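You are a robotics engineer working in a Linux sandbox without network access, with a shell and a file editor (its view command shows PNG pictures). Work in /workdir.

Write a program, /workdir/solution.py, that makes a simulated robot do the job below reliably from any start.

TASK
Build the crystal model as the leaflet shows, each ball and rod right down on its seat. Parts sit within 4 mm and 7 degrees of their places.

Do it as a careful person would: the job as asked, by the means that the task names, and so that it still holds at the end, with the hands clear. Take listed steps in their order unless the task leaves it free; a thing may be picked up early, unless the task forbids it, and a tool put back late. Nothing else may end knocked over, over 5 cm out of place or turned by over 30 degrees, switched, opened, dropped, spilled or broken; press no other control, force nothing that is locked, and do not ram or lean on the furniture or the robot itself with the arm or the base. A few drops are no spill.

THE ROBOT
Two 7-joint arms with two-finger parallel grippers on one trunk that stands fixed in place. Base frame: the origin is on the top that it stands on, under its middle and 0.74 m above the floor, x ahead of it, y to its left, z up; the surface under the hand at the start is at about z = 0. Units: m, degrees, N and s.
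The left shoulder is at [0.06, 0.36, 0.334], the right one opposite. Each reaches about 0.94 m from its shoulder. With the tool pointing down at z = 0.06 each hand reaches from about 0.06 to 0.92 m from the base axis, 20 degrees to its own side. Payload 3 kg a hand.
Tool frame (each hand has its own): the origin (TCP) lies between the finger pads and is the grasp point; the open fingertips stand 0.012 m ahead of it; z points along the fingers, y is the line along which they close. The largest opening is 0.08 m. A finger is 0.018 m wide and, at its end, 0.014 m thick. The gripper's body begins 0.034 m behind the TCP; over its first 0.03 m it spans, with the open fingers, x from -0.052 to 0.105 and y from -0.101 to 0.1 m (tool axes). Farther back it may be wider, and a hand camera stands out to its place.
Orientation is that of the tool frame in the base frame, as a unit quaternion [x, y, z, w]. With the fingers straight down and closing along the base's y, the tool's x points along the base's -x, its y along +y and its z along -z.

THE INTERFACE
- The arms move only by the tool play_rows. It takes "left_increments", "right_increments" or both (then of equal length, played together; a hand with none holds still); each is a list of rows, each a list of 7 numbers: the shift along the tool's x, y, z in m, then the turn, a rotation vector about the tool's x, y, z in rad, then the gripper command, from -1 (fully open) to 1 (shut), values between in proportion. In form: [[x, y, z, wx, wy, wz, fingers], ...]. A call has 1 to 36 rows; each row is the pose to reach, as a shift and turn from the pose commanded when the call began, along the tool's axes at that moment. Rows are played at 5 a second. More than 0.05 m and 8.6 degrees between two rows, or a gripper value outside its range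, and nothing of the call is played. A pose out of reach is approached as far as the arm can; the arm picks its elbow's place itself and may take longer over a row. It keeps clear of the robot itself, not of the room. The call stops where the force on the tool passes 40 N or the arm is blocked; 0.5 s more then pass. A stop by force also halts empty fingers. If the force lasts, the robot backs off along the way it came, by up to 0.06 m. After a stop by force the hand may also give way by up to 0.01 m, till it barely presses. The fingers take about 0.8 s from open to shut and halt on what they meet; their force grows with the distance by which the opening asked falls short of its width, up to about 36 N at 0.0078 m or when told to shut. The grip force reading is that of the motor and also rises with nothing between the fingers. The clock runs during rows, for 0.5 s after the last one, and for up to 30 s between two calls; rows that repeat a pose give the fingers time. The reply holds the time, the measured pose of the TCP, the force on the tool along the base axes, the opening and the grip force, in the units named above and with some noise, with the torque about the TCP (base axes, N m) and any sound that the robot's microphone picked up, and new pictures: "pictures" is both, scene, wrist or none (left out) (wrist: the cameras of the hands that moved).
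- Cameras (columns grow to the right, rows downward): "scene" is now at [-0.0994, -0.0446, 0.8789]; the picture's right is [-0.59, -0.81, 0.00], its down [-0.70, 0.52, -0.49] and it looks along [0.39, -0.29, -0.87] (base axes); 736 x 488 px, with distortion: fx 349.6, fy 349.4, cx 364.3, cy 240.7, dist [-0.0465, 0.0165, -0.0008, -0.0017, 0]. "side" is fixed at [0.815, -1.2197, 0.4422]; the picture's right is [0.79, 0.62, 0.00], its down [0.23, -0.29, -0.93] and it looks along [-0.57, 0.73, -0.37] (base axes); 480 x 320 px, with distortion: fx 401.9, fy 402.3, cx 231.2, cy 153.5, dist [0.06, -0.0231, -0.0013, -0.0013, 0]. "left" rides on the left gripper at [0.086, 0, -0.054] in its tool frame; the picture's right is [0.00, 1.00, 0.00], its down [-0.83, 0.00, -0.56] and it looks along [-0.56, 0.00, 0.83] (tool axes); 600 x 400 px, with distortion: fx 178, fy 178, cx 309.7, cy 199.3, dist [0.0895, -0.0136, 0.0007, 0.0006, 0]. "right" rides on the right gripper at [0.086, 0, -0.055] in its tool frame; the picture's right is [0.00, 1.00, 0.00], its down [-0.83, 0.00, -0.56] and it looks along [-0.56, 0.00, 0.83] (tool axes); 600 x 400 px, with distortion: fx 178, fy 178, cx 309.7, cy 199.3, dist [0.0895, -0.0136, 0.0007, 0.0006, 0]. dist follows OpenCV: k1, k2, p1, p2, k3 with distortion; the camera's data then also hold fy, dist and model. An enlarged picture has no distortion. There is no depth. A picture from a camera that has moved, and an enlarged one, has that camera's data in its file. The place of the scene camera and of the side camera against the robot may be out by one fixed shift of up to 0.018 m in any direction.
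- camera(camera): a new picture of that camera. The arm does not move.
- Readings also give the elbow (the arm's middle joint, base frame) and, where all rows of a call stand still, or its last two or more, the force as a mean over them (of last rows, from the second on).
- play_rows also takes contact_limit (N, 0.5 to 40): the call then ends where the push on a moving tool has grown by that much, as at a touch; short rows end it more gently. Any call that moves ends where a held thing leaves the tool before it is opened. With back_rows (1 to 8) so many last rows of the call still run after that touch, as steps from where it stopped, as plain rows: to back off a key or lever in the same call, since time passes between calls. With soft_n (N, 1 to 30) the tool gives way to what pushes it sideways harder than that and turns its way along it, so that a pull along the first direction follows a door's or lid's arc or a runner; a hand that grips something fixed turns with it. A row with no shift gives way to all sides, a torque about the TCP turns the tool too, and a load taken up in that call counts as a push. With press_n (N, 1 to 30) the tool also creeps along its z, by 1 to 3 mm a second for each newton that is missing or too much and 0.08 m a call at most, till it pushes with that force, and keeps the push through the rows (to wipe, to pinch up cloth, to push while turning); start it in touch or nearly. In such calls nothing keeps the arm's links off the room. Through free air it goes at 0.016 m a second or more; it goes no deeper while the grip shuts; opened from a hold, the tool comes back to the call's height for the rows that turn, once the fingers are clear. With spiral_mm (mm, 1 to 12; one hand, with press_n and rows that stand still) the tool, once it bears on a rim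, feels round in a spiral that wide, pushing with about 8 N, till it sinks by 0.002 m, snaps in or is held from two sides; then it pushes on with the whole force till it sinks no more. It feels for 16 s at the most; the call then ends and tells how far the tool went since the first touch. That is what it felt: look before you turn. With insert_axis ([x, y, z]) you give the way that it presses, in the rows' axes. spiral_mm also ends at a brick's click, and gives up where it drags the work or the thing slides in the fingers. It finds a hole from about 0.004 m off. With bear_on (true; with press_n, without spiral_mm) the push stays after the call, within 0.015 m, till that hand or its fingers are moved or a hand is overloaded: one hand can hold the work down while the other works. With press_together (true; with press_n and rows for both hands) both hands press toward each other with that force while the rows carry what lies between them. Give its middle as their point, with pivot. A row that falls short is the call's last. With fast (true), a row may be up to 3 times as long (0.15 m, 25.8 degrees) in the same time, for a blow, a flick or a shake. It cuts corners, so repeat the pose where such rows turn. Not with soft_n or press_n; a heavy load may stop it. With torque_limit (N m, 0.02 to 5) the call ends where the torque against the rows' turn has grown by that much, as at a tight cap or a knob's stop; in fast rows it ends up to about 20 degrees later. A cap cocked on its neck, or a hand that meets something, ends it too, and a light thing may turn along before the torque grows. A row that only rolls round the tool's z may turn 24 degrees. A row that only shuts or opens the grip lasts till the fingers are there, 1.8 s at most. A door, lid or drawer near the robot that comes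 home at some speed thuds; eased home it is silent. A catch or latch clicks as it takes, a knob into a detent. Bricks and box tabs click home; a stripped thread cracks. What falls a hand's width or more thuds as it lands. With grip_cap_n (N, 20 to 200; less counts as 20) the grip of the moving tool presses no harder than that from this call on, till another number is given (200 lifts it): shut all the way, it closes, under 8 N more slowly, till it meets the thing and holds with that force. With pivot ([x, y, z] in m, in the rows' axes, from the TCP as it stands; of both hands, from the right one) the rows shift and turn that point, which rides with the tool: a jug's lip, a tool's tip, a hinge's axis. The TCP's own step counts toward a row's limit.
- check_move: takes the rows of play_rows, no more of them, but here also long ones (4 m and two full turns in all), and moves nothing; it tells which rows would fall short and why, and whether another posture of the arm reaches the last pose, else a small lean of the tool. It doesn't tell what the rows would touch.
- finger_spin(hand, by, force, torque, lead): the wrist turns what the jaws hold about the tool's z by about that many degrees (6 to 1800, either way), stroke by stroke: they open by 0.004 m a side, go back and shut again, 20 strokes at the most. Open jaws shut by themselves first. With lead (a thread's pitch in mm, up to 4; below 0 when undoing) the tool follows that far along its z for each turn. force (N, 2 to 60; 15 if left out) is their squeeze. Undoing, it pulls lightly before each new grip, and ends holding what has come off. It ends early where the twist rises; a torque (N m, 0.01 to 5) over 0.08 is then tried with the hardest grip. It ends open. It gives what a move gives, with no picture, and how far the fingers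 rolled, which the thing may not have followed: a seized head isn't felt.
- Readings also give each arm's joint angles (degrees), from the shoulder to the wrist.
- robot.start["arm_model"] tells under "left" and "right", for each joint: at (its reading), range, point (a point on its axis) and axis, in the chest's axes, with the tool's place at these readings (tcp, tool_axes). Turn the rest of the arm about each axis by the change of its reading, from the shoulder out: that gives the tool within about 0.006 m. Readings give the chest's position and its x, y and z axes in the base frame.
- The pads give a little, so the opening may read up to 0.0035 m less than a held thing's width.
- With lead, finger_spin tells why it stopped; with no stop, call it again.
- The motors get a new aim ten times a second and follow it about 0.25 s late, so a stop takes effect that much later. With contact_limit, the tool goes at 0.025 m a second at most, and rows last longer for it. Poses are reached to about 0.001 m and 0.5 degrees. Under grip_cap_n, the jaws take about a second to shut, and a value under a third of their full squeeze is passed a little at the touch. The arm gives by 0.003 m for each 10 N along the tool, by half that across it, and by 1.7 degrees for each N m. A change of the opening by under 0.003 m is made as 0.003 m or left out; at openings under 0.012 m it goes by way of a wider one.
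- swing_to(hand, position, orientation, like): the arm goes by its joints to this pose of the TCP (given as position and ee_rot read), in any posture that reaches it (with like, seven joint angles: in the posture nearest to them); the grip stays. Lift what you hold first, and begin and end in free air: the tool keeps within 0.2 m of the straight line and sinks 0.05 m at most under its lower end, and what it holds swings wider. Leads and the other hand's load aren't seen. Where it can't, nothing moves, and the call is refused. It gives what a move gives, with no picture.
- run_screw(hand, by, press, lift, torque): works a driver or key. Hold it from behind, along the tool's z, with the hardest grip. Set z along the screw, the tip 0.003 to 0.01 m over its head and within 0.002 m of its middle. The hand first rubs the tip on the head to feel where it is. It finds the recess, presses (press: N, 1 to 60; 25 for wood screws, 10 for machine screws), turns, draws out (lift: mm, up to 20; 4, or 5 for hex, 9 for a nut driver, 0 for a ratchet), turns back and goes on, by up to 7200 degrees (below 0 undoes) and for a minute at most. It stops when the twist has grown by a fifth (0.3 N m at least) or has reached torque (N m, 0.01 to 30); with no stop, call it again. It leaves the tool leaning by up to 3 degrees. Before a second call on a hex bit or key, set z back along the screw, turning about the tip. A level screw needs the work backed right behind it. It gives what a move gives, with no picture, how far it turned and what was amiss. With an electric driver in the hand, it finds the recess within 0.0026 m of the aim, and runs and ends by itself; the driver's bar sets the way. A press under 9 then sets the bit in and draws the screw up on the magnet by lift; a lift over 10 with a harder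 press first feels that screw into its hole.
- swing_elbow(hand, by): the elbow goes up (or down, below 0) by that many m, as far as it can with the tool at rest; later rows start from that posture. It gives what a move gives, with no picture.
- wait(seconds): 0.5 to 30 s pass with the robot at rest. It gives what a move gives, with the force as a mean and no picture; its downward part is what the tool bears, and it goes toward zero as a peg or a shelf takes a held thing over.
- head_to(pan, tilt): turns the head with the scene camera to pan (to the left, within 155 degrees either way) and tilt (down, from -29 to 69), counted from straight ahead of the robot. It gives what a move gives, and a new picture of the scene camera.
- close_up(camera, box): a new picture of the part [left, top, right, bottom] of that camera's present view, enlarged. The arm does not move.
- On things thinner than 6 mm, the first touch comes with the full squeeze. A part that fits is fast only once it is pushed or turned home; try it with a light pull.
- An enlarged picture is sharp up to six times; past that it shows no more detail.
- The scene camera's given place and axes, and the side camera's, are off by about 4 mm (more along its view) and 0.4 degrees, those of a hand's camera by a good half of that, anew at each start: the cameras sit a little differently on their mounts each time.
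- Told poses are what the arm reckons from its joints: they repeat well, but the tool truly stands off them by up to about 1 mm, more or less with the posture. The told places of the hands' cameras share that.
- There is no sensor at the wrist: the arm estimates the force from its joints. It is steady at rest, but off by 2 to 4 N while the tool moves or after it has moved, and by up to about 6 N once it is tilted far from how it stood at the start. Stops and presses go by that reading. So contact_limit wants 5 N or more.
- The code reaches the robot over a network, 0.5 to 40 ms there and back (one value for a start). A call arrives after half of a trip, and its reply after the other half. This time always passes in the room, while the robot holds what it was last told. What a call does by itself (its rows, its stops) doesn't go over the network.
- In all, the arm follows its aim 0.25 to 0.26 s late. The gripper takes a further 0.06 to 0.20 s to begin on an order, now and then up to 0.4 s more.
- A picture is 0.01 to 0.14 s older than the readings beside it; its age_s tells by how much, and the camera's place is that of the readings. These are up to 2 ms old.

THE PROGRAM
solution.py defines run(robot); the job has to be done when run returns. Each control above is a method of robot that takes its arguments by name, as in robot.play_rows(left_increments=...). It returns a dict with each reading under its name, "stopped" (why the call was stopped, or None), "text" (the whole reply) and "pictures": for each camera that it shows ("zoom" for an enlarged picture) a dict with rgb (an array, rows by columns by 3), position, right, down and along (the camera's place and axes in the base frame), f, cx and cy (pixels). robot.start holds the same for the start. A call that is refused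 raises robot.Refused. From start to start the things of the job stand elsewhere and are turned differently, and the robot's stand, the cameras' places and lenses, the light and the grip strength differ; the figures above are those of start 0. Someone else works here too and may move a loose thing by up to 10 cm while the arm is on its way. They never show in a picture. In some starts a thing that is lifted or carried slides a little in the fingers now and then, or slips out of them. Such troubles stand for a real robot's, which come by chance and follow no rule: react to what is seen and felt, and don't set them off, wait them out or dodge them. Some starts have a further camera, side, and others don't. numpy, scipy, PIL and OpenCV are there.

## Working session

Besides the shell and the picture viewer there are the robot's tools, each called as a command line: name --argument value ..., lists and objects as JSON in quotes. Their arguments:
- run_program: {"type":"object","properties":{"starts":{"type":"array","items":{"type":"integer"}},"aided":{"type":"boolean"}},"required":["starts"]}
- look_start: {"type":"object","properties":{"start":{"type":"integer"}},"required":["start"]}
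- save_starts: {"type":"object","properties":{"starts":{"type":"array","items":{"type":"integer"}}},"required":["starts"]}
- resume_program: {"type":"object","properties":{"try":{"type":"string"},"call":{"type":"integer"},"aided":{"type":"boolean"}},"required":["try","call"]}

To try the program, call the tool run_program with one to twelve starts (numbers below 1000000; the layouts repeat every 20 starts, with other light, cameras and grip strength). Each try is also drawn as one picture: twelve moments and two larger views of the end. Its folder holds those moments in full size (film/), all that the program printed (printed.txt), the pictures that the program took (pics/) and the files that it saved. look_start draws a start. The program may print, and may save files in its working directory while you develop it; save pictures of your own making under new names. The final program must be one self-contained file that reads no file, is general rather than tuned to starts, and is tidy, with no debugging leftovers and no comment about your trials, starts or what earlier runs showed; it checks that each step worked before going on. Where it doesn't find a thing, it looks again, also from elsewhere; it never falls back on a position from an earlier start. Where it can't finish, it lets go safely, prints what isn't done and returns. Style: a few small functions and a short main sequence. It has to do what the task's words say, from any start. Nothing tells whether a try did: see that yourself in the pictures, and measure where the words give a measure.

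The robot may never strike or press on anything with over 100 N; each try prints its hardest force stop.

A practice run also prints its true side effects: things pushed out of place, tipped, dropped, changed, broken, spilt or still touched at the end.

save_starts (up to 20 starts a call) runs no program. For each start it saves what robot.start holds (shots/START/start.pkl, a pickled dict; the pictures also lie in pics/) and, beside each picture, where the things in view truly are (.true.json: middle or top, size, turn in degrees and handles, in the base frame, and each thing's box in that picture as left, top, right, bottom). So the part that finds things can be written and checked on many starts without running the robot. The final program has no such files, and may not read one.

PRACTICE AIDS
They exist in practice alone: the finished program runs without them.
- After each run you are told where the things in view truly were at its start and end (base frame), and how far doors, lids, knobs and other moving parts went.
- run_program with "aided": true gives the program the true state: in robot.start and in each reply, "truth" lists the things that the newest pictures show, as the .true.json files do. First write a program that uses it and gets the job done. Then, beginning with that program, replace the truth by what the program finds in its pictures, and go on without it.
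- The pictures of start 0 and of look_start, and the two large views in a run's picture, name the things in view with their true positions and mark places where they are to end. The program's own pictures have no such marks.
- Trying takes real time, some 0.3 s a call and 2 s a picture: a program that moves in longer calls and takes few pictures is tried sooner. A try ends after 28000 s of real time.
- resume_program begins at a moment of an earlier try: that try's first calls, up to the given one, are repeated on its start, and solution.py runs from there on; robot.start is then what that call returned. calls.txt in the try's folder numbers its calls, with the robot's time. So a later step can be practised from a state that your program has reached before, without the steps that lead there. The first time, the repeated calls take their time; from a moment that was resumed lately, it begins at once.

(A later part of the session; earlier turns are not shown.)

run_program --starts '[108,109,110,111,112,113,114,115,116,117,118,119]'

```text
start 108: the program ran to its end; ended at 1532 s after 1001 calls; force stops 0; side effects: cell side2 on the floor; picture: runs/023_start108/film.png
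truly, at the start (base frame, m): crystal model base middle [0.336, -0.524, 0.018], turned 88.0 degrees; green ball middle [0.48, -0.936, 0.025], turned 86.0 degrees; green ball middle [0.484, -0.882, 0.025], turned 86.0 degrees; green ball middle [0.492, -0.774, 0.025], turned 86.0 degrees; green ball middle [0.496, -0.721, 0.025], turned 86.0 degrees; green ball middle [0.425, -0.932, 0.025], turned 86.0 degrees; green ball middle [0.433, -0.824, 0.025], turned 86.0 degrees; green ball middle [0.437, -0.77, 0.025], turned 86.0 degrees; green ball middle [0.402, -0.691, 0.025], turned -3.0 degrees; red ball middle [0.488, -0.828, 0.025], turned 86.0 degrees; red ball middle [0.429, -0.878, 0.025], turned 86.0 degrees; square frame middle [0.315, -0.815, 0.021], turned 86.0 degrees; stemmed red ball middle [0.406, -0.369, 0.073], turned 91.0 degrees; corner rod middle [0.286, -0.37, 0.075], turned 91.0 degrees; stemmed red ball middle [0.406, -0.309, 0.073], turned 91.0 degrees; corner rod middle [0.286, -0.31, 0.075], turned 91.0 degrees
truly, at the end (base frame, m): crystal model base middle [0.335, -0.524, 0.018], turned 88.0 degrees; green ball middle [0.479, -0.936, 0.025], turned 86.0 degrees; green ball middle [0.484, -0.882, 0.025], turned 86.0 degrees; green ball middle [0.492, -0.774, 0.025], turned 86.0 degrees; green ball middle [0.496, -0.72, 0.025], turned 86.0 degrees; green ball middle [0.403, -0.597, 0.041], turned 115.0 degrees; green ball middle [0.263, -0.592, 0.041], turned 95.0 degrees; green ball middle [0.408, -0.457, 0.041], turned 136.0 degrees; green ball middle [0.267, -0.452, 0.041], turned -22.0 degrees; red ball middle [0.488, -0.828, 0.025], turned 86.0 degrees; red ball middle [0.335, -0.525, 0.041], turned 55.0 degrees; square frame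 middle [0.315, -0.815, 0.021], turned 86.0 degrees; stemmed red ball middle [0.265, -0.522, 0.069], turned 21.0 degrees; corner rod middle [0.286, -0.37, 0.075], turned 91.0 degrees; stemmed red ball middle [0.338, -0.455, 0.069], turned 70.0 degrees; corner rod middle [0.285, -0.31, 0.075], turned 91.0 degrees
Trying again: the centre rod slipped out of the fingers.
Trying again: the stemmed ball slipped out of the fingers.
Trying again: the stemmed ball is not where it was.
Trying again: no stemmed ball was found that can be picked up.
Trying again: no stemmed ball was found that can be picked up.
Trying again: no stemmed ball was found that can be picked up.
Trying again: no stemmed ball was found that can be picked up.
Trying again: no stemmed ball was found that can be picked up.
Trying again: no stemmed ball was found that can be picked up.
Trying again: no stemmed ball was found that can be picked up.
Trying again: no stemmed ball was found that can be picked up.
Not on its seat: stemmed ball, corner rod, corner rod, corner rod, corner rod, frame, green ball, green ball, green ball, green ball, red ball

start 109: the program ran to its end; ended at 1330 s after 860 calls; force stops 0; side effects: cell side3 on the floor; picture: runs/023_start109/film.png
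truly, at the start (base frame, m): crystal model base middle [0.303, -0.496, 0.018], turned 92.0 degrees; green ball middle [0.44, -0.87, 0.025], turned 93.0 degrees; green ball middle [0.437, -0.816, 0.025], turned 93.0 degrees; green ball middle [0.431, -0.708, 0.025], turned 93.0 degrees; green ball middle [0.428, -0.654, 0.025], turned 93.0 degrees; green ball middle [0.385, -0.873, 0.025], turned 93.0 degrees; green ball middle [0.379, -0.765, 0.025], turned 93.0 degrees; green ball middle [0.376, -0.711, 0.025], turned 93.0 degrees; green ball middle [0.373, -0.657, 0.025], turned 93.0 degrees; red ball middle [0.434, -0.762, 0.025], turned 93.0 degrees; red ball middle [0.382, -0.819, 0.025], turned 93.0 degrees; square frame middle [0.261, -0.771, 0.021], turned 93.0 degrees; stemmed red ball middle [0.37, -0.35, 0.06], turned 158.0 degrees; corner rod middle [0.268, -0.317, 0.075], turned 93.0 degrees; stemmed red ball middle [0.384, -0.25, 0.073], turned 93.0 degrees; corner rod middle [0.264, -0.257, 0.075], turned 93.0 degrees
truly, at the end (base frame, m): crystal model base middle [0.303, -0.497, 0.018], turned 92.0 degrees; green ball middle [0.23, -0.429, 0.041], turned -170.0 degrees; green ball middle [0.437, -0.815, 0.025], turned 93.0 degrees; green ball middle [0.432, -0.708, 0.025], turned 92.0 degrees; green ball middle [0.429, -0.654, 0.025], turned 93.0 degrees; green ball middle [0.404, -0.735, 0.025], turned 133.0 degrees; green ball middle [0.235, -0.569, 0.041], turned 14.0 degrees; green ball middle [0.37, -0.424, 0.041], turned 83.0 degrees; green ball middle [0.375, -0.564, 0.041], turned 103.0 degrees; red ball middle [0.435, -0.762, 0.025], turned 94.0 degrees; red ball middle [0.302, -0.496, 0.041], turned 93.0 degrees; square frame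 middle [0.262, -0.771, 0.021], turned 93.0 degrees; stemmed red ball middle [0.233, -0.499, 0.069], turned 118.0 degrees; corner rod middle [0.268, -0.317, 0.075], turned 93.0 degrees; stemmed red ball middle [0.3, -0.427, 0.069], turned 63.0 degrees; corner rod middle [0.264, -0.257, 0.075], turned 93.0 degrees
Trying again: the green ball slipped out of the fingers.
Trying again: the stemmed ball slipped out of the fingers.
Trying again: no stemmed ball was found that can be picked up.
Trying again: no stemmed ball was found that can be picked up.
Trying again: no stemmed ball was found that can be picked up.
Trying again: no stemmed ball was found that can be picked up.
Trying again: no stemmed ball was found that can be picked up.
Trying again: no stemmed ball was found that can be picked up.
Trying again: no stemmed ball was found that can be picked up.
Not on its seat: stemmed ball, corner rod, corner rod, corner rod, corner rod, frame, green ball, green ball, green ball, green ball, red ball

start 110: the program ran to its end; ended at 871 s after 566 calls; force stops 0; side effects: none; picture: runs/023_start110/film.png
truly, at the start (base frame, m): crystal model base middle [0.325, -0.548, 0.018], turned -92.0 degrees; green ball middle [0.445, -0.933, 0.025], turned 90.0 degrees; green ball middle [0.445, -0.879, 0.025], turned 90.0 degrees; green ball middle [0.445, -0.771, 0.025], turned 90.0 degrees; green ball middle [0.445, -0.717, 0.025], turned 90.0 degrees; green ball middle [0.39, -0.933, 0.025], turned 90.0 degrees; green ball middle [0.39, -0.825, 0.025], turned 90.0 degrees; green ball middle [0.39, -0.771, 0.025], turned 90.0 degrees; green ball middle [0.357, -0.702, 0.025], turned 111.0 degrees; red ball middle [0.445, -0.825,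 0.025], turned 90.0 degrees; red ball middle [0.39, -0.879, 0.025], turned 90.0 degrees; square frame middle [0.272, -0.825, 0.021], turned 90.0 degrees; stemmed red ball middle [0.417, -0.375, 0.073], turned 90.0 degrees; corner rod middle [0.297, -0.375, 0.075], turned 90.0 degrees; stemmed red ball middle [0.417, -0.315, 0.073], turned 90.0 degrees; corner rod middle [0.297, -0.315, 0.075], turned 90.0 degrees
truly, at the end (base frame, m): crystal model base middle [0.325, -0.548, 0.018], turned -92.0 degrees; green ball middle [0.445, -0.933, 0.025], turned 90.0 degrees; green ball middle [0.445, -0.879, 0.025], turned 90.0 degrees; green ball middle [0.445, -0.771, 0.025], turned 90.0 degrees; green ball middle [0.445, -0.717, 0.025], turned 90.0 degrees; green ball middle [0.392, -0.621, 0.041], turned 101.0 degrees; green ball middle [0.252, -0.616, 0.041], turned 161.0 degrees; green ball middle [0.397, -0.481, 0.041], turned 120.0 degrees; green ball middle [0.257, -0.476, 0.041], turned 159.0 degrees; red ball middle [0.445, -0.825, 0.025], turned 90.0 degrees; red ball middle [0.325, -0.548, 0.041], turned 131.0 degrees; square frame middle [0.272, -0.825, 0.021], turned 90.0 degrees; stemmed red ball middle [0.255, -0.546, 0.069], turned 60.0 degrees; corner rod middle [0.297, -0.375, 0.075], turned 90.0 degrees; stemmed red ball middle [0.341, -0.421, 0.012], turned 83.0 degrees; corner rod middle [0.297, -0.315, 0.075], turned 90.0 degrees
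Trying again: the stemmed ball slipped out of the fingers.
Trying again: no stemmed ball was found that can be picked up.
Trying again: no stemmed ball was found that can be picked up.
Trying again: no stemmed ball was found that can be picked up.
Trying again: no stemmed ball was found that can be picked up.
Trying again: no stemmed ball was found that can be picked up.
Trying again: no stemmed ball was found that can be picked up.
Trying again: no stemmed ball was found that can be picked up.
Trying again: no stemmed ball was found that can be picked up.
Not on its seat: stemmed ball, corner rod, corner rod, corner rod, corner rod, frame, green ball, green ball, green ball, green ball, red ball

start 111: the program ran to its end; ended at 1610 s after 1010 calls; force stops 0; side effects: none; picture: runs/023_start111/film.png
truly, at the start (base frame, m): crystal model base middle [0.313, -0.564, 0.018], turned 89.0 degrees; green ball middle [0.461, -0.936, 0.025], turned 89.0 degrees; green ball middle [0.462, -0.882, 0.025], turned 89.0 degrees; green ball middle [0.464, -0.774, 0.025], turned 89.0 degrees; green ball middle [0.465, -0.72, 0.025], turned 89.0 degrees; green ball middle [0.406, -0.935, 0.025], turned 89.0 degrees; green ball middle [0.408, -0.827, 0.025], turned 89.0 degrees; green ball middle [0.409, -0.773, 0.025], turned 89.0 degrees; green ball middle [0.41, -0.719, 0.025], turned 89.0 degrees; red ball middle [0.463, -0.828, 0.025], turned 89.0 degrees; red ball middle [0.407, -0.881, 0.025], turned 89.0 degrees; square frame middle [0.29, -0.825, 0.021], turned 89.0 degrees; stemmed red ball middle [0.435, -0.368, 0.073], turned 91.0 degrees; corner rod middle [0.315, -0.37, 0.075], turned 91.0 degrees; stemmed red ball middle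 [0.434, -0.308, 0.073], turned 91.0 degrees; corner rod middle [0.314, -0.31, 0.075], turned 91.0 degrees
truly, at the end (base frame, m): crystal model base middle [0.313, -0.564, 0.018], turned 89.0 degrees; green ball middle [0.461, -0.936, 0.025], turned 89.0 degrees; green ball middle [0.462, -0.882, 0.025], turned 89.0 degrees; green ball middle [0.464, -0.774, 0.025], turned 89.0 degrees; green ball middle [0.465, -0.72, 0.025], turned 89.0 degrees; green ball middle [0.241, -0.633, 0.041], turned 18.0 degrees; green ball middle [0.244, -0.493, 0.041], turned -171.0 degrees; green ball middle [0.384, -0.496, 0.041], turned 68.0 degrees; green ball middle [0.381, -0.636, 0.041], turned 99.0 degrees; red ball middle [0.463, -0.828, 0.025], turned 89.0 degrees; red ball middle [0.313, -0.564, 0.041], turned 48.0 degrees; square frame middle [0.29, -0.825, 0.021], turned 89.0 degrees; stemmed red ball middle [0.319, -0.505, 0.033], turned 115.0 degrees; corner rod middle [0.315, -0.37, 0.075], turned 91.0 degrees; stemmed red ball middle [0.314, -0.494, 0.069], turned 61.0 degrees; corner rod middle [0.314, -0.31, 0.075], turned 91.0 degrees
Trying again: the centre rod slipped out of the fingers.
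Trying again: the stemmed ball slipped out of the fingers.
Trying again: no stemmed ball was found that can be picked up.
Trying again: no stemmed ball was found that can be picked up.
Trying again: no stemmed ball was found that can be picked up.
Trying again: no stemmed ball was found that can be picked up.
Trying again: no stemmed ball was found that can be picked up.
Trying again: no stemmed ball was found that can be picked up.
Trying again: no stemmed ball was found that can be picked up.
Trying again: no stemmed ball was found that can be picked up.
Not on its seat: stemmed ball, corner rod, corner rod, corner rod, corner rod, frame, green ball, green ball, green ball, green ball, red ball

start 112: the program ran to its end; ended at 1394 s after 1095 calls; force stops 0; side effects: none; picture: runs/023_start112/film.png
truly, at the start (base frame, m): crystal model base middle [0.385, -0.481, 0.018], turned -79.0 degrees; green ball middle [0.432, -0.885, 0.025], turned 91.0 degrees; green ball middle [0.431, -0.831, 0.025], turned 91.0 degrees; green ball middle [0.43, -0.723, 0.025], turned 91.0 degrees; green ball middle [0.429, -0.669, 0.025], turned 91.0 degrees; green ball middle [0.377, -0.885, 0.025], turned 91.0 degrees; green ball middle [0.376, -0.777, 0.025], turned 91.0 degrees; green ball middle [0.375, -0.723, 0.025], turned 91.0 degrees; green ball middle [0.344, -0.611, 0.018], turned -4.0 degrees; red ball middle [0.431, -0.777, 0.025], turned 91.0 degrees; red ball middle [0.376, -0.831, 0.025], turned 91.0 degrees; square frame middle [0.258, -0.779, 0.021], turned 91.0 degrees; stemmed red ball middle [0.385, -0.32, 0.073], turned 90.0 degrees; corner rod middle [0.265, -0.32, 0.075], turned 90.0 degrees; stemmed red ball middle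 [0.385, -0.26, 0.073], turned 90.0 degrees; corner rod middle [0.265, -0.26, 0.075], turned 90.0 degrees
truly, at the end (base frame, m): crystal model base middle [0.385, -0.481, 0.018], turned -79.0 degrees; green ball middle [0.44, -0.399, 0.18], turned 151.0 degrees; green ball middle [0.467, -0.536, 0.041], turned 160.0 degrees; green ball middle [0.33, -0.564, 0.18], turned 111.0 degrees; green ball middle [0.303, -0.426, 0.18], turned 131.0 degrees; green ball middle [0.439, -0.398, 0.041], turned 71.0 degrees; green ball middle [0.33, -0.564, 0.041], turned 131.0 degrees; green ball middle [0.146, -0.661, 0.019], turned 0.0 degrees; green ball middle [0.302, -0.426, 0.041], turned 175.0 degrees; red ball middle [0.385, -0.482, 0.181], turned 121.0 degrees; red ball middle [0.385, -0.481, 0.041], turned 151.0 degrees; square frame middle [0.385, -0.481, 0.16], turned -169.0 degrees; stemmed red ball middle [0.316, -0.495, 0.069], turned 50.0 degrees; corner rod middle [0.467, -0.536, 0.107], turned 51.0 degrees; stemmed red ball middle [0.398, -0.55, 0.069], turned 10.0 degrees; corner rod middle [0.44, -0.399, 0.107], turned 72.0 degrees
Trying again: the green ball slipped out of the fingers.
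Trying again: the stemmed ball slipped out of the fingers.
Trying again: the corner rod slipped out of the fingers.
Trying again: the green ball slipped out of the fingers.
Trying again: the green ball has swung in the fingers.
Trying again: the green ball did not go onto its seat.
Trying again: the green ball slipped out of the fingers.
Trying again: no green ball was found that can be picked up.
Trying again: no green ball was found that can be picked up.
Trying again: no green ball was found that can be picked up.
Trying again: no green ball was found that can be picked up.
Trying again: no green ball was found that can be picked up.
Not on its seat: green ball

start 113: the program ran to its end; ended at 1066 s after 646 calls; force stops 0; side effects: none; picture: runs/023_start113/film.png
truly, at the start (base frame, m): crystal model base middle [0.347, -0.499, 0.018], turned 76.0 degrees; green ball middle [0.41, -0.885, 0.025], turned 88.0 degrees; green ball middle [0.411, -0.831, 0.025], turned 88.0 degrees; green ball middle [0.414, -0.723, 0.025], turned 88.0 degrees; green ball middle [0.416, -0.669, 0.025], turned 88.0 degrees; green ball middle [0.355, -0.884, 0.025], turned 88.0 degrees; green ball middle [0.358, -0.776, 0.025], turned 88.0 degrees; green ball middle [0.359, -0.722, 0.025], turned 88.0 degrees; green ball middle [0.361, -0.668, 0.025], turned 88.0 degrees; red ball middle [0.413, -0.777, 0.025], turned 88.0 degrees; red ball middle [0.356, -0.83, 0.025], turned 88.0 degrees; square frame middle [0.24, -0.772, 0.021], turned 88.0 degrees; stemmed red ball middle [0.406, -0.318, 0.073], turned 93.0 degrees; corner rod middle [0.286, -0.324, 0.075], turned 93.0 degrees; stemmed red ball middle [0.403, -0.258, 0.073], turned 93.0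 degrees; corner rod middle [0.283, -0.264, 0.075], turned 93.0 degrees
truly, at the end (base frame, m): crystal model base middle [0.346, -0.499, 0.018], turned 76.0 degrees; green ball middle [0.41, -0.885, 0.025], turned 88.0 degrees; green ball middle [0.397, -0.584, 0.041], turned 159.0 degrees; green ball middle [0.414, -0.723, 0.025], turned 88.0 degrees; green ball middle [0.415, -0.669, 0.025], turned 88.0 degrees; green ball middle [0.431, -0.448, 0.041], turned 141.0 degrees; green ball middle [0.376, -0.777, 0.027], turned 92.0 degrees; green ball middle [0.261, -0.55, 0.041], turned 120.0 degrees; green ball middle [0.295, -0.414, 0.041], turned 18.0 degrees; red ball middle [0.413, -0.777, 0.025], turned 89.0 degrees; red ball middle [0.346, -0.499, 0.041], turned 55.0 degrees; square frame middle [0.24, -0.772, 0.021], turned 88.0 degrees; stemmed red ball middle [0.279, -0.483, 0.069], turned 53.0 degrees; corner rod middle [0.286, -0.324, 0.075], turned 93.0 degrees; stemmed red ball middle [0.391, -0.459, 0.033], turned -13.0 degrees; corner rod middle [0.283, -0.264, 0.075], turned 93.0 degrees
Trying again: the green ball slipped out of the fingers.
Trying again: the stemmed ball slipped out of the fingers.
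Trying again: no stemmed ball was found that can be picked up.
Trying again: no stemmed ball was found that can be picked up.
Trying again: no stemmed ball was found that can be picked up.
Trying again: no stemmed ball was found that can be picked up.
Trying again: no stemmed ball was found that can be picked up.
Trying again: no stemmed ball was found that can be picked up.
Trying again: no stemmed ball was found that can be picked up.
Trying again: no stemmed ball was found that can be picked up.
Not on its seat: stemmed ball, corner rod, corner rod, corner rod, corner rod, frame, green ball, green ball, green ball, green ball, red ball

start 114: the program ran to its end; ended at 1440 s after 758 calls; force stops 0; side effects: none; picture: runs/023_start114/film.png
truly, at the start (base frame, m): crystal model base middle [0.327, -0.549, 0.018], turned 7.0 degrees; green ball middle [0.45, -0.926, 0.025], turned 94.0 degrees; green ball middle [0.447, -0.872, 0.025], turned 94.0 degrees; green ball middle [0.44, -0.764, 0.025], turned 94.0 degrees; green ball middle [0.436, -0.71, 0.025], turned 94.0 degrees; green ball middle [0.395, -0.93, 0.025], turned 94.0 degrees; green ball middle [0.388, -0.822, 0.025], turned 94.0 degrees; green ball middle [0.385, -0.768, 0.025], turned 94.0 degrees; green ball middle [0.369, -0.698, 0.025], turned -8.0 degrees; red ball middle [0.443, -0.818, 0.025], turned 94.0 degrees; red ball middle [0.392, -0.876, 0.025], turned 94.0 degrees; square frame middle [0.27, -0.83, 0.021], turned 94.0 degrees; stemmed red ball middle [0.385, -0.37, 0.073], turned 90.0 degrees; corner rod middle [0.265, -0.37, 0.075], turned 90.0 degrees; stemmed red ball middle [0.385, -0.31, 0.073], turned 90.0 degrees; corner rod middle [0.265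, -0.31, 0.075], turned 90.0 degrees
truly, at the end (base frame, m): crystal model base middle [0.327, -0.549, 0.018], turned 7.0 degrees; green ball middle [0.45, -0.926, 0.025], turned 94.0 degrees; green ball middle [0.447, -0.872, 0.025], turned 94.0 degrees; green ball middle [0.44, -0.764, 0.025], turned 94.0 degrees; green ball middle [0.436, -0.71, 0.025], turned 94.0 degrees; green ball middle [0.405, -0.61, 0.041], turned 104.0 degrees; green ball middle [0.266, -0.627, 0.041], turned 124.0 degrees; green ball middle [0.388, -0.472, 0.041], turned 133.0 degrees; green ball middle [0.249, -0.488, 0.041], turned 13.0 degrees; red ball middle [0.443, -0.818, 0.025], turned 94.0 degrees; red ball middle [0.327, -0.549, 0.041], turned 44.0 degrees; square frame middle [0.27, -0.83, 0.021], turned 94.0 degrees; stemmed red ball middle [0.385, -0.37, 0.073], turned 90.0 degrees; corner rod middle [0.265, -0.37, 0.075], turned 90.0 degrees; stemmed red ball middle [0.385, -0.31, 0.073], turned 90.0 degrees; corner rod middle [0.265, -0.311, 0.075], turned 90.0 degrees
Trying again: the centre rod slipped out of the fingers.
Trying again: no centre rod was found that can be picked up.
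Trying again: no centre rod was found that can be picked up.
Trying again: no centre rod was found that can be picked up.
Trying again: no centre rod was found that can be picked up.
Trying again: no centre rod was found that can be picked up.
Trying again: no centre rod was found that can be picked up.
Trying again: no centre rod was found that can be picked up.
Not on its seat: centre rod, stemmed ball, stemmed ball, stemmed ball, stemmed ball, corner rod, corner rod, corner rod, corner rod, frame, green ball, green ball, green ball, green ball, red ball

start 115: the program ran to its end; ended at 1354 s after 807 calls; force stops 0; side effects: none; picture: runs/023_start115/film.png
truly, at the start (base frame, m): crystal model base middle [0.278, -0.476, 0.018], turned -98.0 degrees; green ball middle [0.414, -0.878, 0.025], turned 88.0 degrees; green ball middle [0.415, -0.825, 0.025], turned 88.0 degrees; green ball middle [0.418, -0.717, 0.025], turned 88.0 degrees; green ball middle [0.42, -0.663, 0.025], turned 88.0 degrees; green ball middle [0.359, -0.877, 0.025], turned 88.0 degrees; green ball middle [0.362, -0.769, 0.025], turned 88.0 degrees; green ball middle [0.363, -0.715, 0.025], turned 88.0 degrees; green ball middle [0.436, -0.576, 0.017], turned 15.0 degrees; red ball middle [0.417, -0.771, 0.025], turned 88.0 degrees; red ball middle [0.36, -0.823, 0.025], turned 88.0 degrees; square frame middle [0.244, -0.766, 0.021], turned 88.0 degrees; stemmed red ball middle [0.385, -0.32, 0.073], turned 90.0 degrees; corner rod middle [0.265, -0.32, 0.075], turned 90.0 degrees; stemmed red ball middle [0.385, -0.26, 0.073], turned 90.0 degrees; corner rod middle [0.265, -0.26, 0.075], turned 90.0 degrees
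truly, at the end (base frame, m): crystal model base middle [0.278, -0.476, 0.018], turned -98.0 degrees; green ball middle [0.414, -0.878, 0.025], turned 89.0 degrees; green ball middle [0.338, -0.555, 0.041], turned 149.0 degrees; green ball middle [0.418, -0.716, 0.025], turned 84.0 degrees; green ball middle [0.218, -0.397, 0.041], turned -1.0 degrees; green ball middle [0.357, -0.416, 0.041], turned 130.0 degrees; green ball middle [0.199, -0.536, 0.041], turned -167.0 degrees; green ball middle [0.422, -0.678, 0.027], turned 80.0 degrees; green ball middle [0.436, -0.576, 0.017], turned 15.0 degrees; red ball middle [0.417, -0.77, 0.025], turned 89.0 degrees; red ball middle [0.278, -0.476, 0.041], turned 60.0 degrees; square frame middle [0.244, -0.766, 0.021], turned 89.0 degrees; stemmed red ball middle [0.251, -0.393, 0.031], turned 95.0 degrees; corner rod middle [0.265, -0.32, 0.075], turned 90.0 degrees; stemmed red ball middle [0.208, -0.467, 0.069], turned 50.0 degrees; corner rod middle [0.265, -0.26, 0.075], turned 90.0 degrees
Trying again: the green ball slipped out of the fingers.
Trying again: the stemmed ball slipped out of the fingers.
Trying again: the stemmed ball slipped out of the fingers.
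Trying again: no stemmed ball was found that can be picked up.
Trying again: no stemmed ball was found that can be picked up.
Trying again: no stemmed ball was found that can be picked up.
Trying again: no stemmed ball was found that can be picked up.
Trying again: no stemmed ball was found that can be picked up.
Trying again: no stemmed ball was found that can be picked up.
Trying again: no stemmed ball was found that can be picked up.
Trying again: no stemmed ball was found that can be picked up.
Not on its seat: stemmed ball, corner rod, corner rod, corner rod, corner rod, frame, green ball, green ball, green ball, green ball, red ball

start 116: the program ran to its end; ended at 1535 s after 1112 calls; force stops 0; side effects: none; picture: runs/023_start116/film.png
truly, at the start (base frame, m): crystal model base middle [0.302, -0.511, 0.018], turned 88.0 degrees; green ball middle [0.461, -0.892, 0.025], turned 89.0 degrees; green ball middle [0.462, -0.838, 0.025], turned 89.0 degrees; green ball middle [0.463, -0.73, 0.025], turned 89.0 degrees; green ball middle [0.464, -0.677, 0.025], turned 89.0 degrees; green ball middle [0.406, -0.892, 0.025], turned 89.0 degrees; green ball middle [0.407, -0.784, 0.025], turned 89.0 degrees; green ball middle [0.408, -0.73, 0.025], turned 89.0 degrees; green ball middle [0.388, -0.66, 0.025], turned -89.0 degrees; red ball middle [0.462, -0.784, 0.025], turned 89.0 degrees; red ball middle [0.407, -0.838, 0.025], turned 89.0 degrees; square frame middle [0.289, -0.782, 0.021], turned 89.0 degrees; stemmed red ball middle [0.375, -0.333, 0.073], turned 85.0 degrees; corner rod middle [0.256, -0.323, 0.075], turned 85.0 degrees; stemmed red ball middle [0.38, -0.273, 0.073], turned 85.0 degrees; corner rod middle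 [0.261, -0.263, 0.075], turned 85.0 degrees
truly, at the end (base frame, m): crystal model base middle [0.302, -0.511, 0.018], turned 88.0 degrees; green ball middle [0.375, -0.443, 0.181], turned 126.0 degrees; green ball middle [0.23, -0.578, 0.18], turned 109.0 degrees; green ball middle [0.234, -0.438, 0.18], turned 59.0 degrees; green ball middle [0.234, -0.439, 0.041], turned 19.0 degrees; green ball middle [0.37, -0.583, 0.041], turned 101.0 degrees; green ball middle [0.374, -0.443, 0.041], turned 125.0 degrees; green ball middle [0.23, -0.579, 0.041], turned 39.0 degrees; green ball middle [0.275, -0.373, 0.018], turned 24.0 degrees; red ball middle [0.301, -0.511, 0.181], turned 110.0 degrees; red ball middle [0.302, -0.511, 0.041], turned 59.0 degrees; square frame middle [0.302, -0.511, 0.16], turned -2.0 degrees; stemmed red ball middle [0.304, -0.441, 0.069], turned 75.0 degrees; corner rod middle [0.234, -0.439, 0.107], turned 75.0 degrees; stemmed red ball middle [0.232, -0.509, 0.069], turned 35.0 degrees; corner rod middle [0.374, -0.443, 0.107], turned 75.0 degrees
Trying again: the green ball slipped out of the fingers.
Trying again: the stemmed ball slipped out of the fingers.
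Trying again: the corner rod slipped out of the fingers.
Trying again: the frame slipped out of the fingers.
Trying again: no green ball was found that can be picked up.
Trying again: no green ball was found that can be picked up.
Trying again: no green ball was found that can be picked up.
Trying again: no green ball was found that can be picked up.
Trying again: no green ball was found that can be picked up.
Trying again: no green ball was found that can be picked up.
Trying again: no green ball was found that can be picked up.
Trying again: no green ball was found that can be picked up.
Not on its seat: green ball

start 117: the program ran to its end; ended at 1500 s after 964 calls; force stops 0; side effects: cell side0 on the floor; picture: runs/023_start117/film.png
truly, at the start (base frame, m): crystal model base middle [0.328, -0.499, 0.018], turned -102.0 degrees; green ball middle [0.445, -0.883, 0.025], turned 90.0 degrees; green ball middle [0.445, -0.829, 0.025], turned 90.0 degrees; green ball middle [0.445, -0.721, 0.025], turned 90.0 degrees; green ball middle [0.445, -0.667, 0.025], turned 90.0 degrees; green ball middle [0.39, -0.883, 0.025], turned 90.0 degrees; green ball middle [0.39, -0.775, 0.025], turned 90.0 degrees; green ball middle [0.39, -0.721, 0.025], turned 90.0 degrees; green ball middle [0.39, -0.667, 0.025], turned 90.0 degrees; red ball middle [0.445, -0.775, 0.025], turned 90.0 degrees; red ball middle [0.39, -0.829, 0.025], turned 90.0 degrees; square frame middle [0.272, -0.775, 0.021], turned 90.0 degrees; stemmed red ball middle [0.373, -0.32, 0.073], turned 88.0 degrees; corner rod middle [0.253, -0.316, 0.075], turned 88.0 degrees; stemmed red ball middle [0.375, -0.26, 0.073], turned 88.0 degrees; corner rod middle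 [0.255, -0.256, 0.075], turned 88.0 degrees
truly, at the end (base frame, m): crystal model base middle [0.328, -0.499, 0.018], turned -102.0 degrees; green ball middle [0.446, -0.883, 0.025], turned 90.0 degrees; green ball middle [0.446, -0.829, 0.025], turned 90.0 degrees; green ball middle [0.382, -0.582, 0.041], turned 149.0 degrees; green ball middle [0.446, -0.667, 0.025], turned 90.0 degrees; green ball middle [0.391, -0.883, 0.025], turned 90.0 degrees; green ball middle [0.273, -0.416, 0.041], turned -169.0 degrees; green ball middle [0.245, -0.553, 0.041], turned 121.0 degrees; green ball middle [0.411, -0.445, 0.041], turned 129.0 degrees; red ball middle [0.328, -0.499, 0.041], turned 171.0 degrees; red ball middle [0.391, -0.829, 0.025], turned 90.0 degrees; square frame middle [0.273, -0.775, 0.021], turned 90.0 degrees; stemmed red ball middle [0.438, -0.471, -0.728], turned 11.0 degrees; corner rod middle [0.253, -0.316, 0.075], turned 88.0 degrees; stemmed red ball middle [0.259, -0.485, 0.069], turned 48.0 degrees; corner rod middle [0.255, -0.256, 0.075], turned 88.0 degrees
Trying again: the centre rod slipped out of the fingers.
Trying again: the stemmed ball slipped out of the fingers.
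Trying again: no stemmed ball was found that can be picked up.
Trying again: no stemmed ball was found that can be picked up.
Trying again: no stemmed ball was found that can be picked up.
Trying again: no stemmed ball was found that can be picked up.
Trying again: no stemmed ball was found that can be picked up.
Trying again: no stemmed ball was found that can be picked up.
Trying again: no stemmed ball was found that can be picked up.
Trying again: no stemmed ball was found that can be picked up.
Not on its seat: stemmed ball, corner rod, corner rod, corner rod, corner rod, frame, green ball, green ball, green ball, green ball, red ball

start 118: the program ran to its end; ended at 1256 s after 857 calls; force stops 0; side effects: cell side3 on the floor; picture: runs/023_start118/film.png
truly, at the start (base frame, m): crystal model base middle [0.398, -0.54, 0.018], turned 88.0 degrees; green ball middle [0.495, -0.917, 0.025], turned 93.0 degrees; green ball middle [0.492, -0.863, 0.025], turned 93.0 degrees; green ball middle [0.486, -0.755, 0.025], turned 93.0 degrees; green ball middle [0.483, -0.701, 0.025], turned 93.0 degrees; green ball middle [0.44, -0.92, 0.025], turned 93.0 degrees; green ball middle [0.434, -0.812, 0.025], turned 93.0 degrees; green ball middle [0.431, -0.758, 0.025], turned 93.0 degrees; green ball middle [0.428, -0.705, 0.025], turned 93.0 degrees; red ball middle [0.489, -0.809, 0.025], turned 93.0 degrees; red ball middle [0.437, -0.866, 0.025], turned 93.0 degrees; square frame middle [0.316, -0.819, 0.021], turned 93.0 degrees; stemmed red ball middle [0.414, -0.374, 0.073], turned 87.0 degrees; corner rod middle [0.294, -0.369, 0.075], turned 87.0 degrees; stemmed red ball middle [0.417, -0.315, 0.073], turned 87.0 degrees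; corner rod middle [0.297, -0.309, 0.075], turned 87.0 degrees
truly, at the end (base frame, m): crystal model base middle [0.398, -0.54, 0.018], turned 88.0 degrees; green ball middle [0.495, -0.917, 0.025], turned 93.0 degrees; green ball middle [0.492, -0.863, 0.025], turned 93.0 degrees; green ball middle [0.486, -0.755, 0.025], turned 93.0 degrees; green ball middle [0.483, -0.701, 0.025], turned 93.0 degrees; green ball middle [0.466, -0.612, 0.041], turned 114.0 degrees; green ball middle [0.33, -0.468, 0.041], turned 45.0 degrees; green ball middle [0.326, -0.608, 0.041], turned 134.0 degrees; green ball middle [0.47, -0.472, 0.041], turned 105.0 degrees; red ball middle [0.489, -0.809, 0.025], turned 93.0 degrees; red ball middle [0.397, -0.54, 0.041], turned 55.0 degrees; square frame middle [0.316, -0.819, 0.021], turned 93.0 degrees; stemmed red ball middle [0.396, -0.61, 0.069], turned 77.0 degrees; corner rod middle [0.294, -0.369, 0.075], turned 87.0 degrees; stemmed red ball middle [0.328, -0.538, 0.069], turned -23.0 degrees; corner rod middle [0.297, -0.309, 0.075], turned 87.0 degrees
Trying again: the green ball slipped out of the fingers.
Trying again: the red ball slipped out of the fingers.
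Trying again: the stemmed ball slipped out of the fingers.
Trying again: the stemmed ball slipped out of the fingers.
Trying again: no stemmed ball was found that can be picked up.
Trying again: no stemmed ball was found that can be picked up.
Trying again: no stemmed ball was found that can be picked up.
Trying again: no stemmed ball was found that can be picked up.
Trying again: no stemmed ball was found that can be picked up.
Trying again: no stemmed ball was found that can be picked up.
Trying again: no stemmed ball was found that can be picked up.
Not on its seat: stemmed ball, corner rod, corner rod, corner rod, corner rod, frame, green ball, green ball, green ball, green ball, red ball

start 119: the program ran to its end; ended at 1134 s after 654 calls; force stops 0; side effects: none; picture: runs/023_start119/film.png
truly, at the start (base frame, m): crystal model base middle [0.26, -0.492, 0.018], turned 18.0 degrees; green ball middle [0.395, -0.883, 0.025], turned 90.0 degrees; green ball middle [0.395, -0.829, 0.025], turned 90.0 degrees; green ball middle [0.395, -0.721, 0.025], turned 90.0 degrees; green ball middle [0.395, -0.667, 0.025], turned 90.0 degrees; green ball middle [0.34, -0.883, 0.025], turned 90.0 degrees; green ball middle [0.34, -0.775, 0.025], turned 90.0 degrees; green ball middle [0.34, -0.721, 0.025], turned 90.0 degrees; green ball middle [0.34, -0.667, 0.025], turned 90.0 degrees; red ball middle [0.395, -0.775, 0.025], turned 90.0 degrees; red ball middle [0.34, -0.829, 0.025], turned 90.0 degrees; square frame middle [0.222, -0.775, 0.021], turned 90.0 degrees; stemmed red ball middle [0.335, -0.32, 0.073], turned 90.0 degrees; corner rod middle [0.215, -0.32, 0.075], turned 90.0 degrees; stemmed red ball middle [0.335,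 -0.26, 0.073], turned 90.0 degrees; corner rod middle [0.215, -0.26, 0.075], turned 90.0 degrees
truly, at the end (base frame, m): crystal model base middle [0.26, -0.492, 0.018], turned 18.0 degrees; green ball middle [0.395, -0.883, 0.025], turned 90.0 degrees; green ball middle [0.395, -0.829, 0.025], turned 90.0 degrees; green ball middle [0.395, -0.721, 0.025], turned 90.0 degrees; green ball middle [0.395, -0.667, 0.025], turned 90.0 degrees; green ball middle [0.172, -0.447, 0.041], turned -139.0 degrees; green ball middle [0.305, -0.404, 0.041], turned 150.0 degrees; green ball middle [0.215, -0.58, 0.041], turned 92.0 degrees; green ball middle [0.348, -0.537, 0.041], turned 113.0 degrees; red ball middle [0.395, -0.775, 0.025], turned 90.0 degrees; red ball middle [0.26, -0.492, 0.041], turned -139.0 degrees; square frame middle [0.222, -0.775, 0.021], turned 90.0 degrees; stemmed red ball middle [0.238, -0.425, 0.069], turned 90.0 degrees; corner rod middle [0.215, -0.32, 0.075], turned 90.0 degrees; stemmed red ball middle [0.34, -0.344, 0.033], turned -55.0 degrees; corner rod middle [0.215, -0.26, 0.075], turned 90.0 degrees
Trying again: the green ball has swung in the fingers.
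Trying again: the green ball has swung in the fingers.
Trying again: the green ball had to be laid down on the way.
Trying again: the stemmed ball slipped out of the fingers.
Trying again: no stemmed ball was found that can be picked up.
Trying again: no stemmed ball was found that can be picked up.
Trying again: no stemmed ball was found that can be picked up.
Trying again: no stemmed ball was found that can be picked up.
Trying again: no stemmed ball was found that can be picked up.
Trying again: no stemmed ball was found that can be picked up.
Trying again: no stemmed ball was found that can be picked up.
Trying again: no stemmed ball was found that can be picked up.
Not on its seat: stemmed ball, corner rod, corner rod, corner rod, corner rod, frame, green ball, green ball, green ball, green ball, red ball
```

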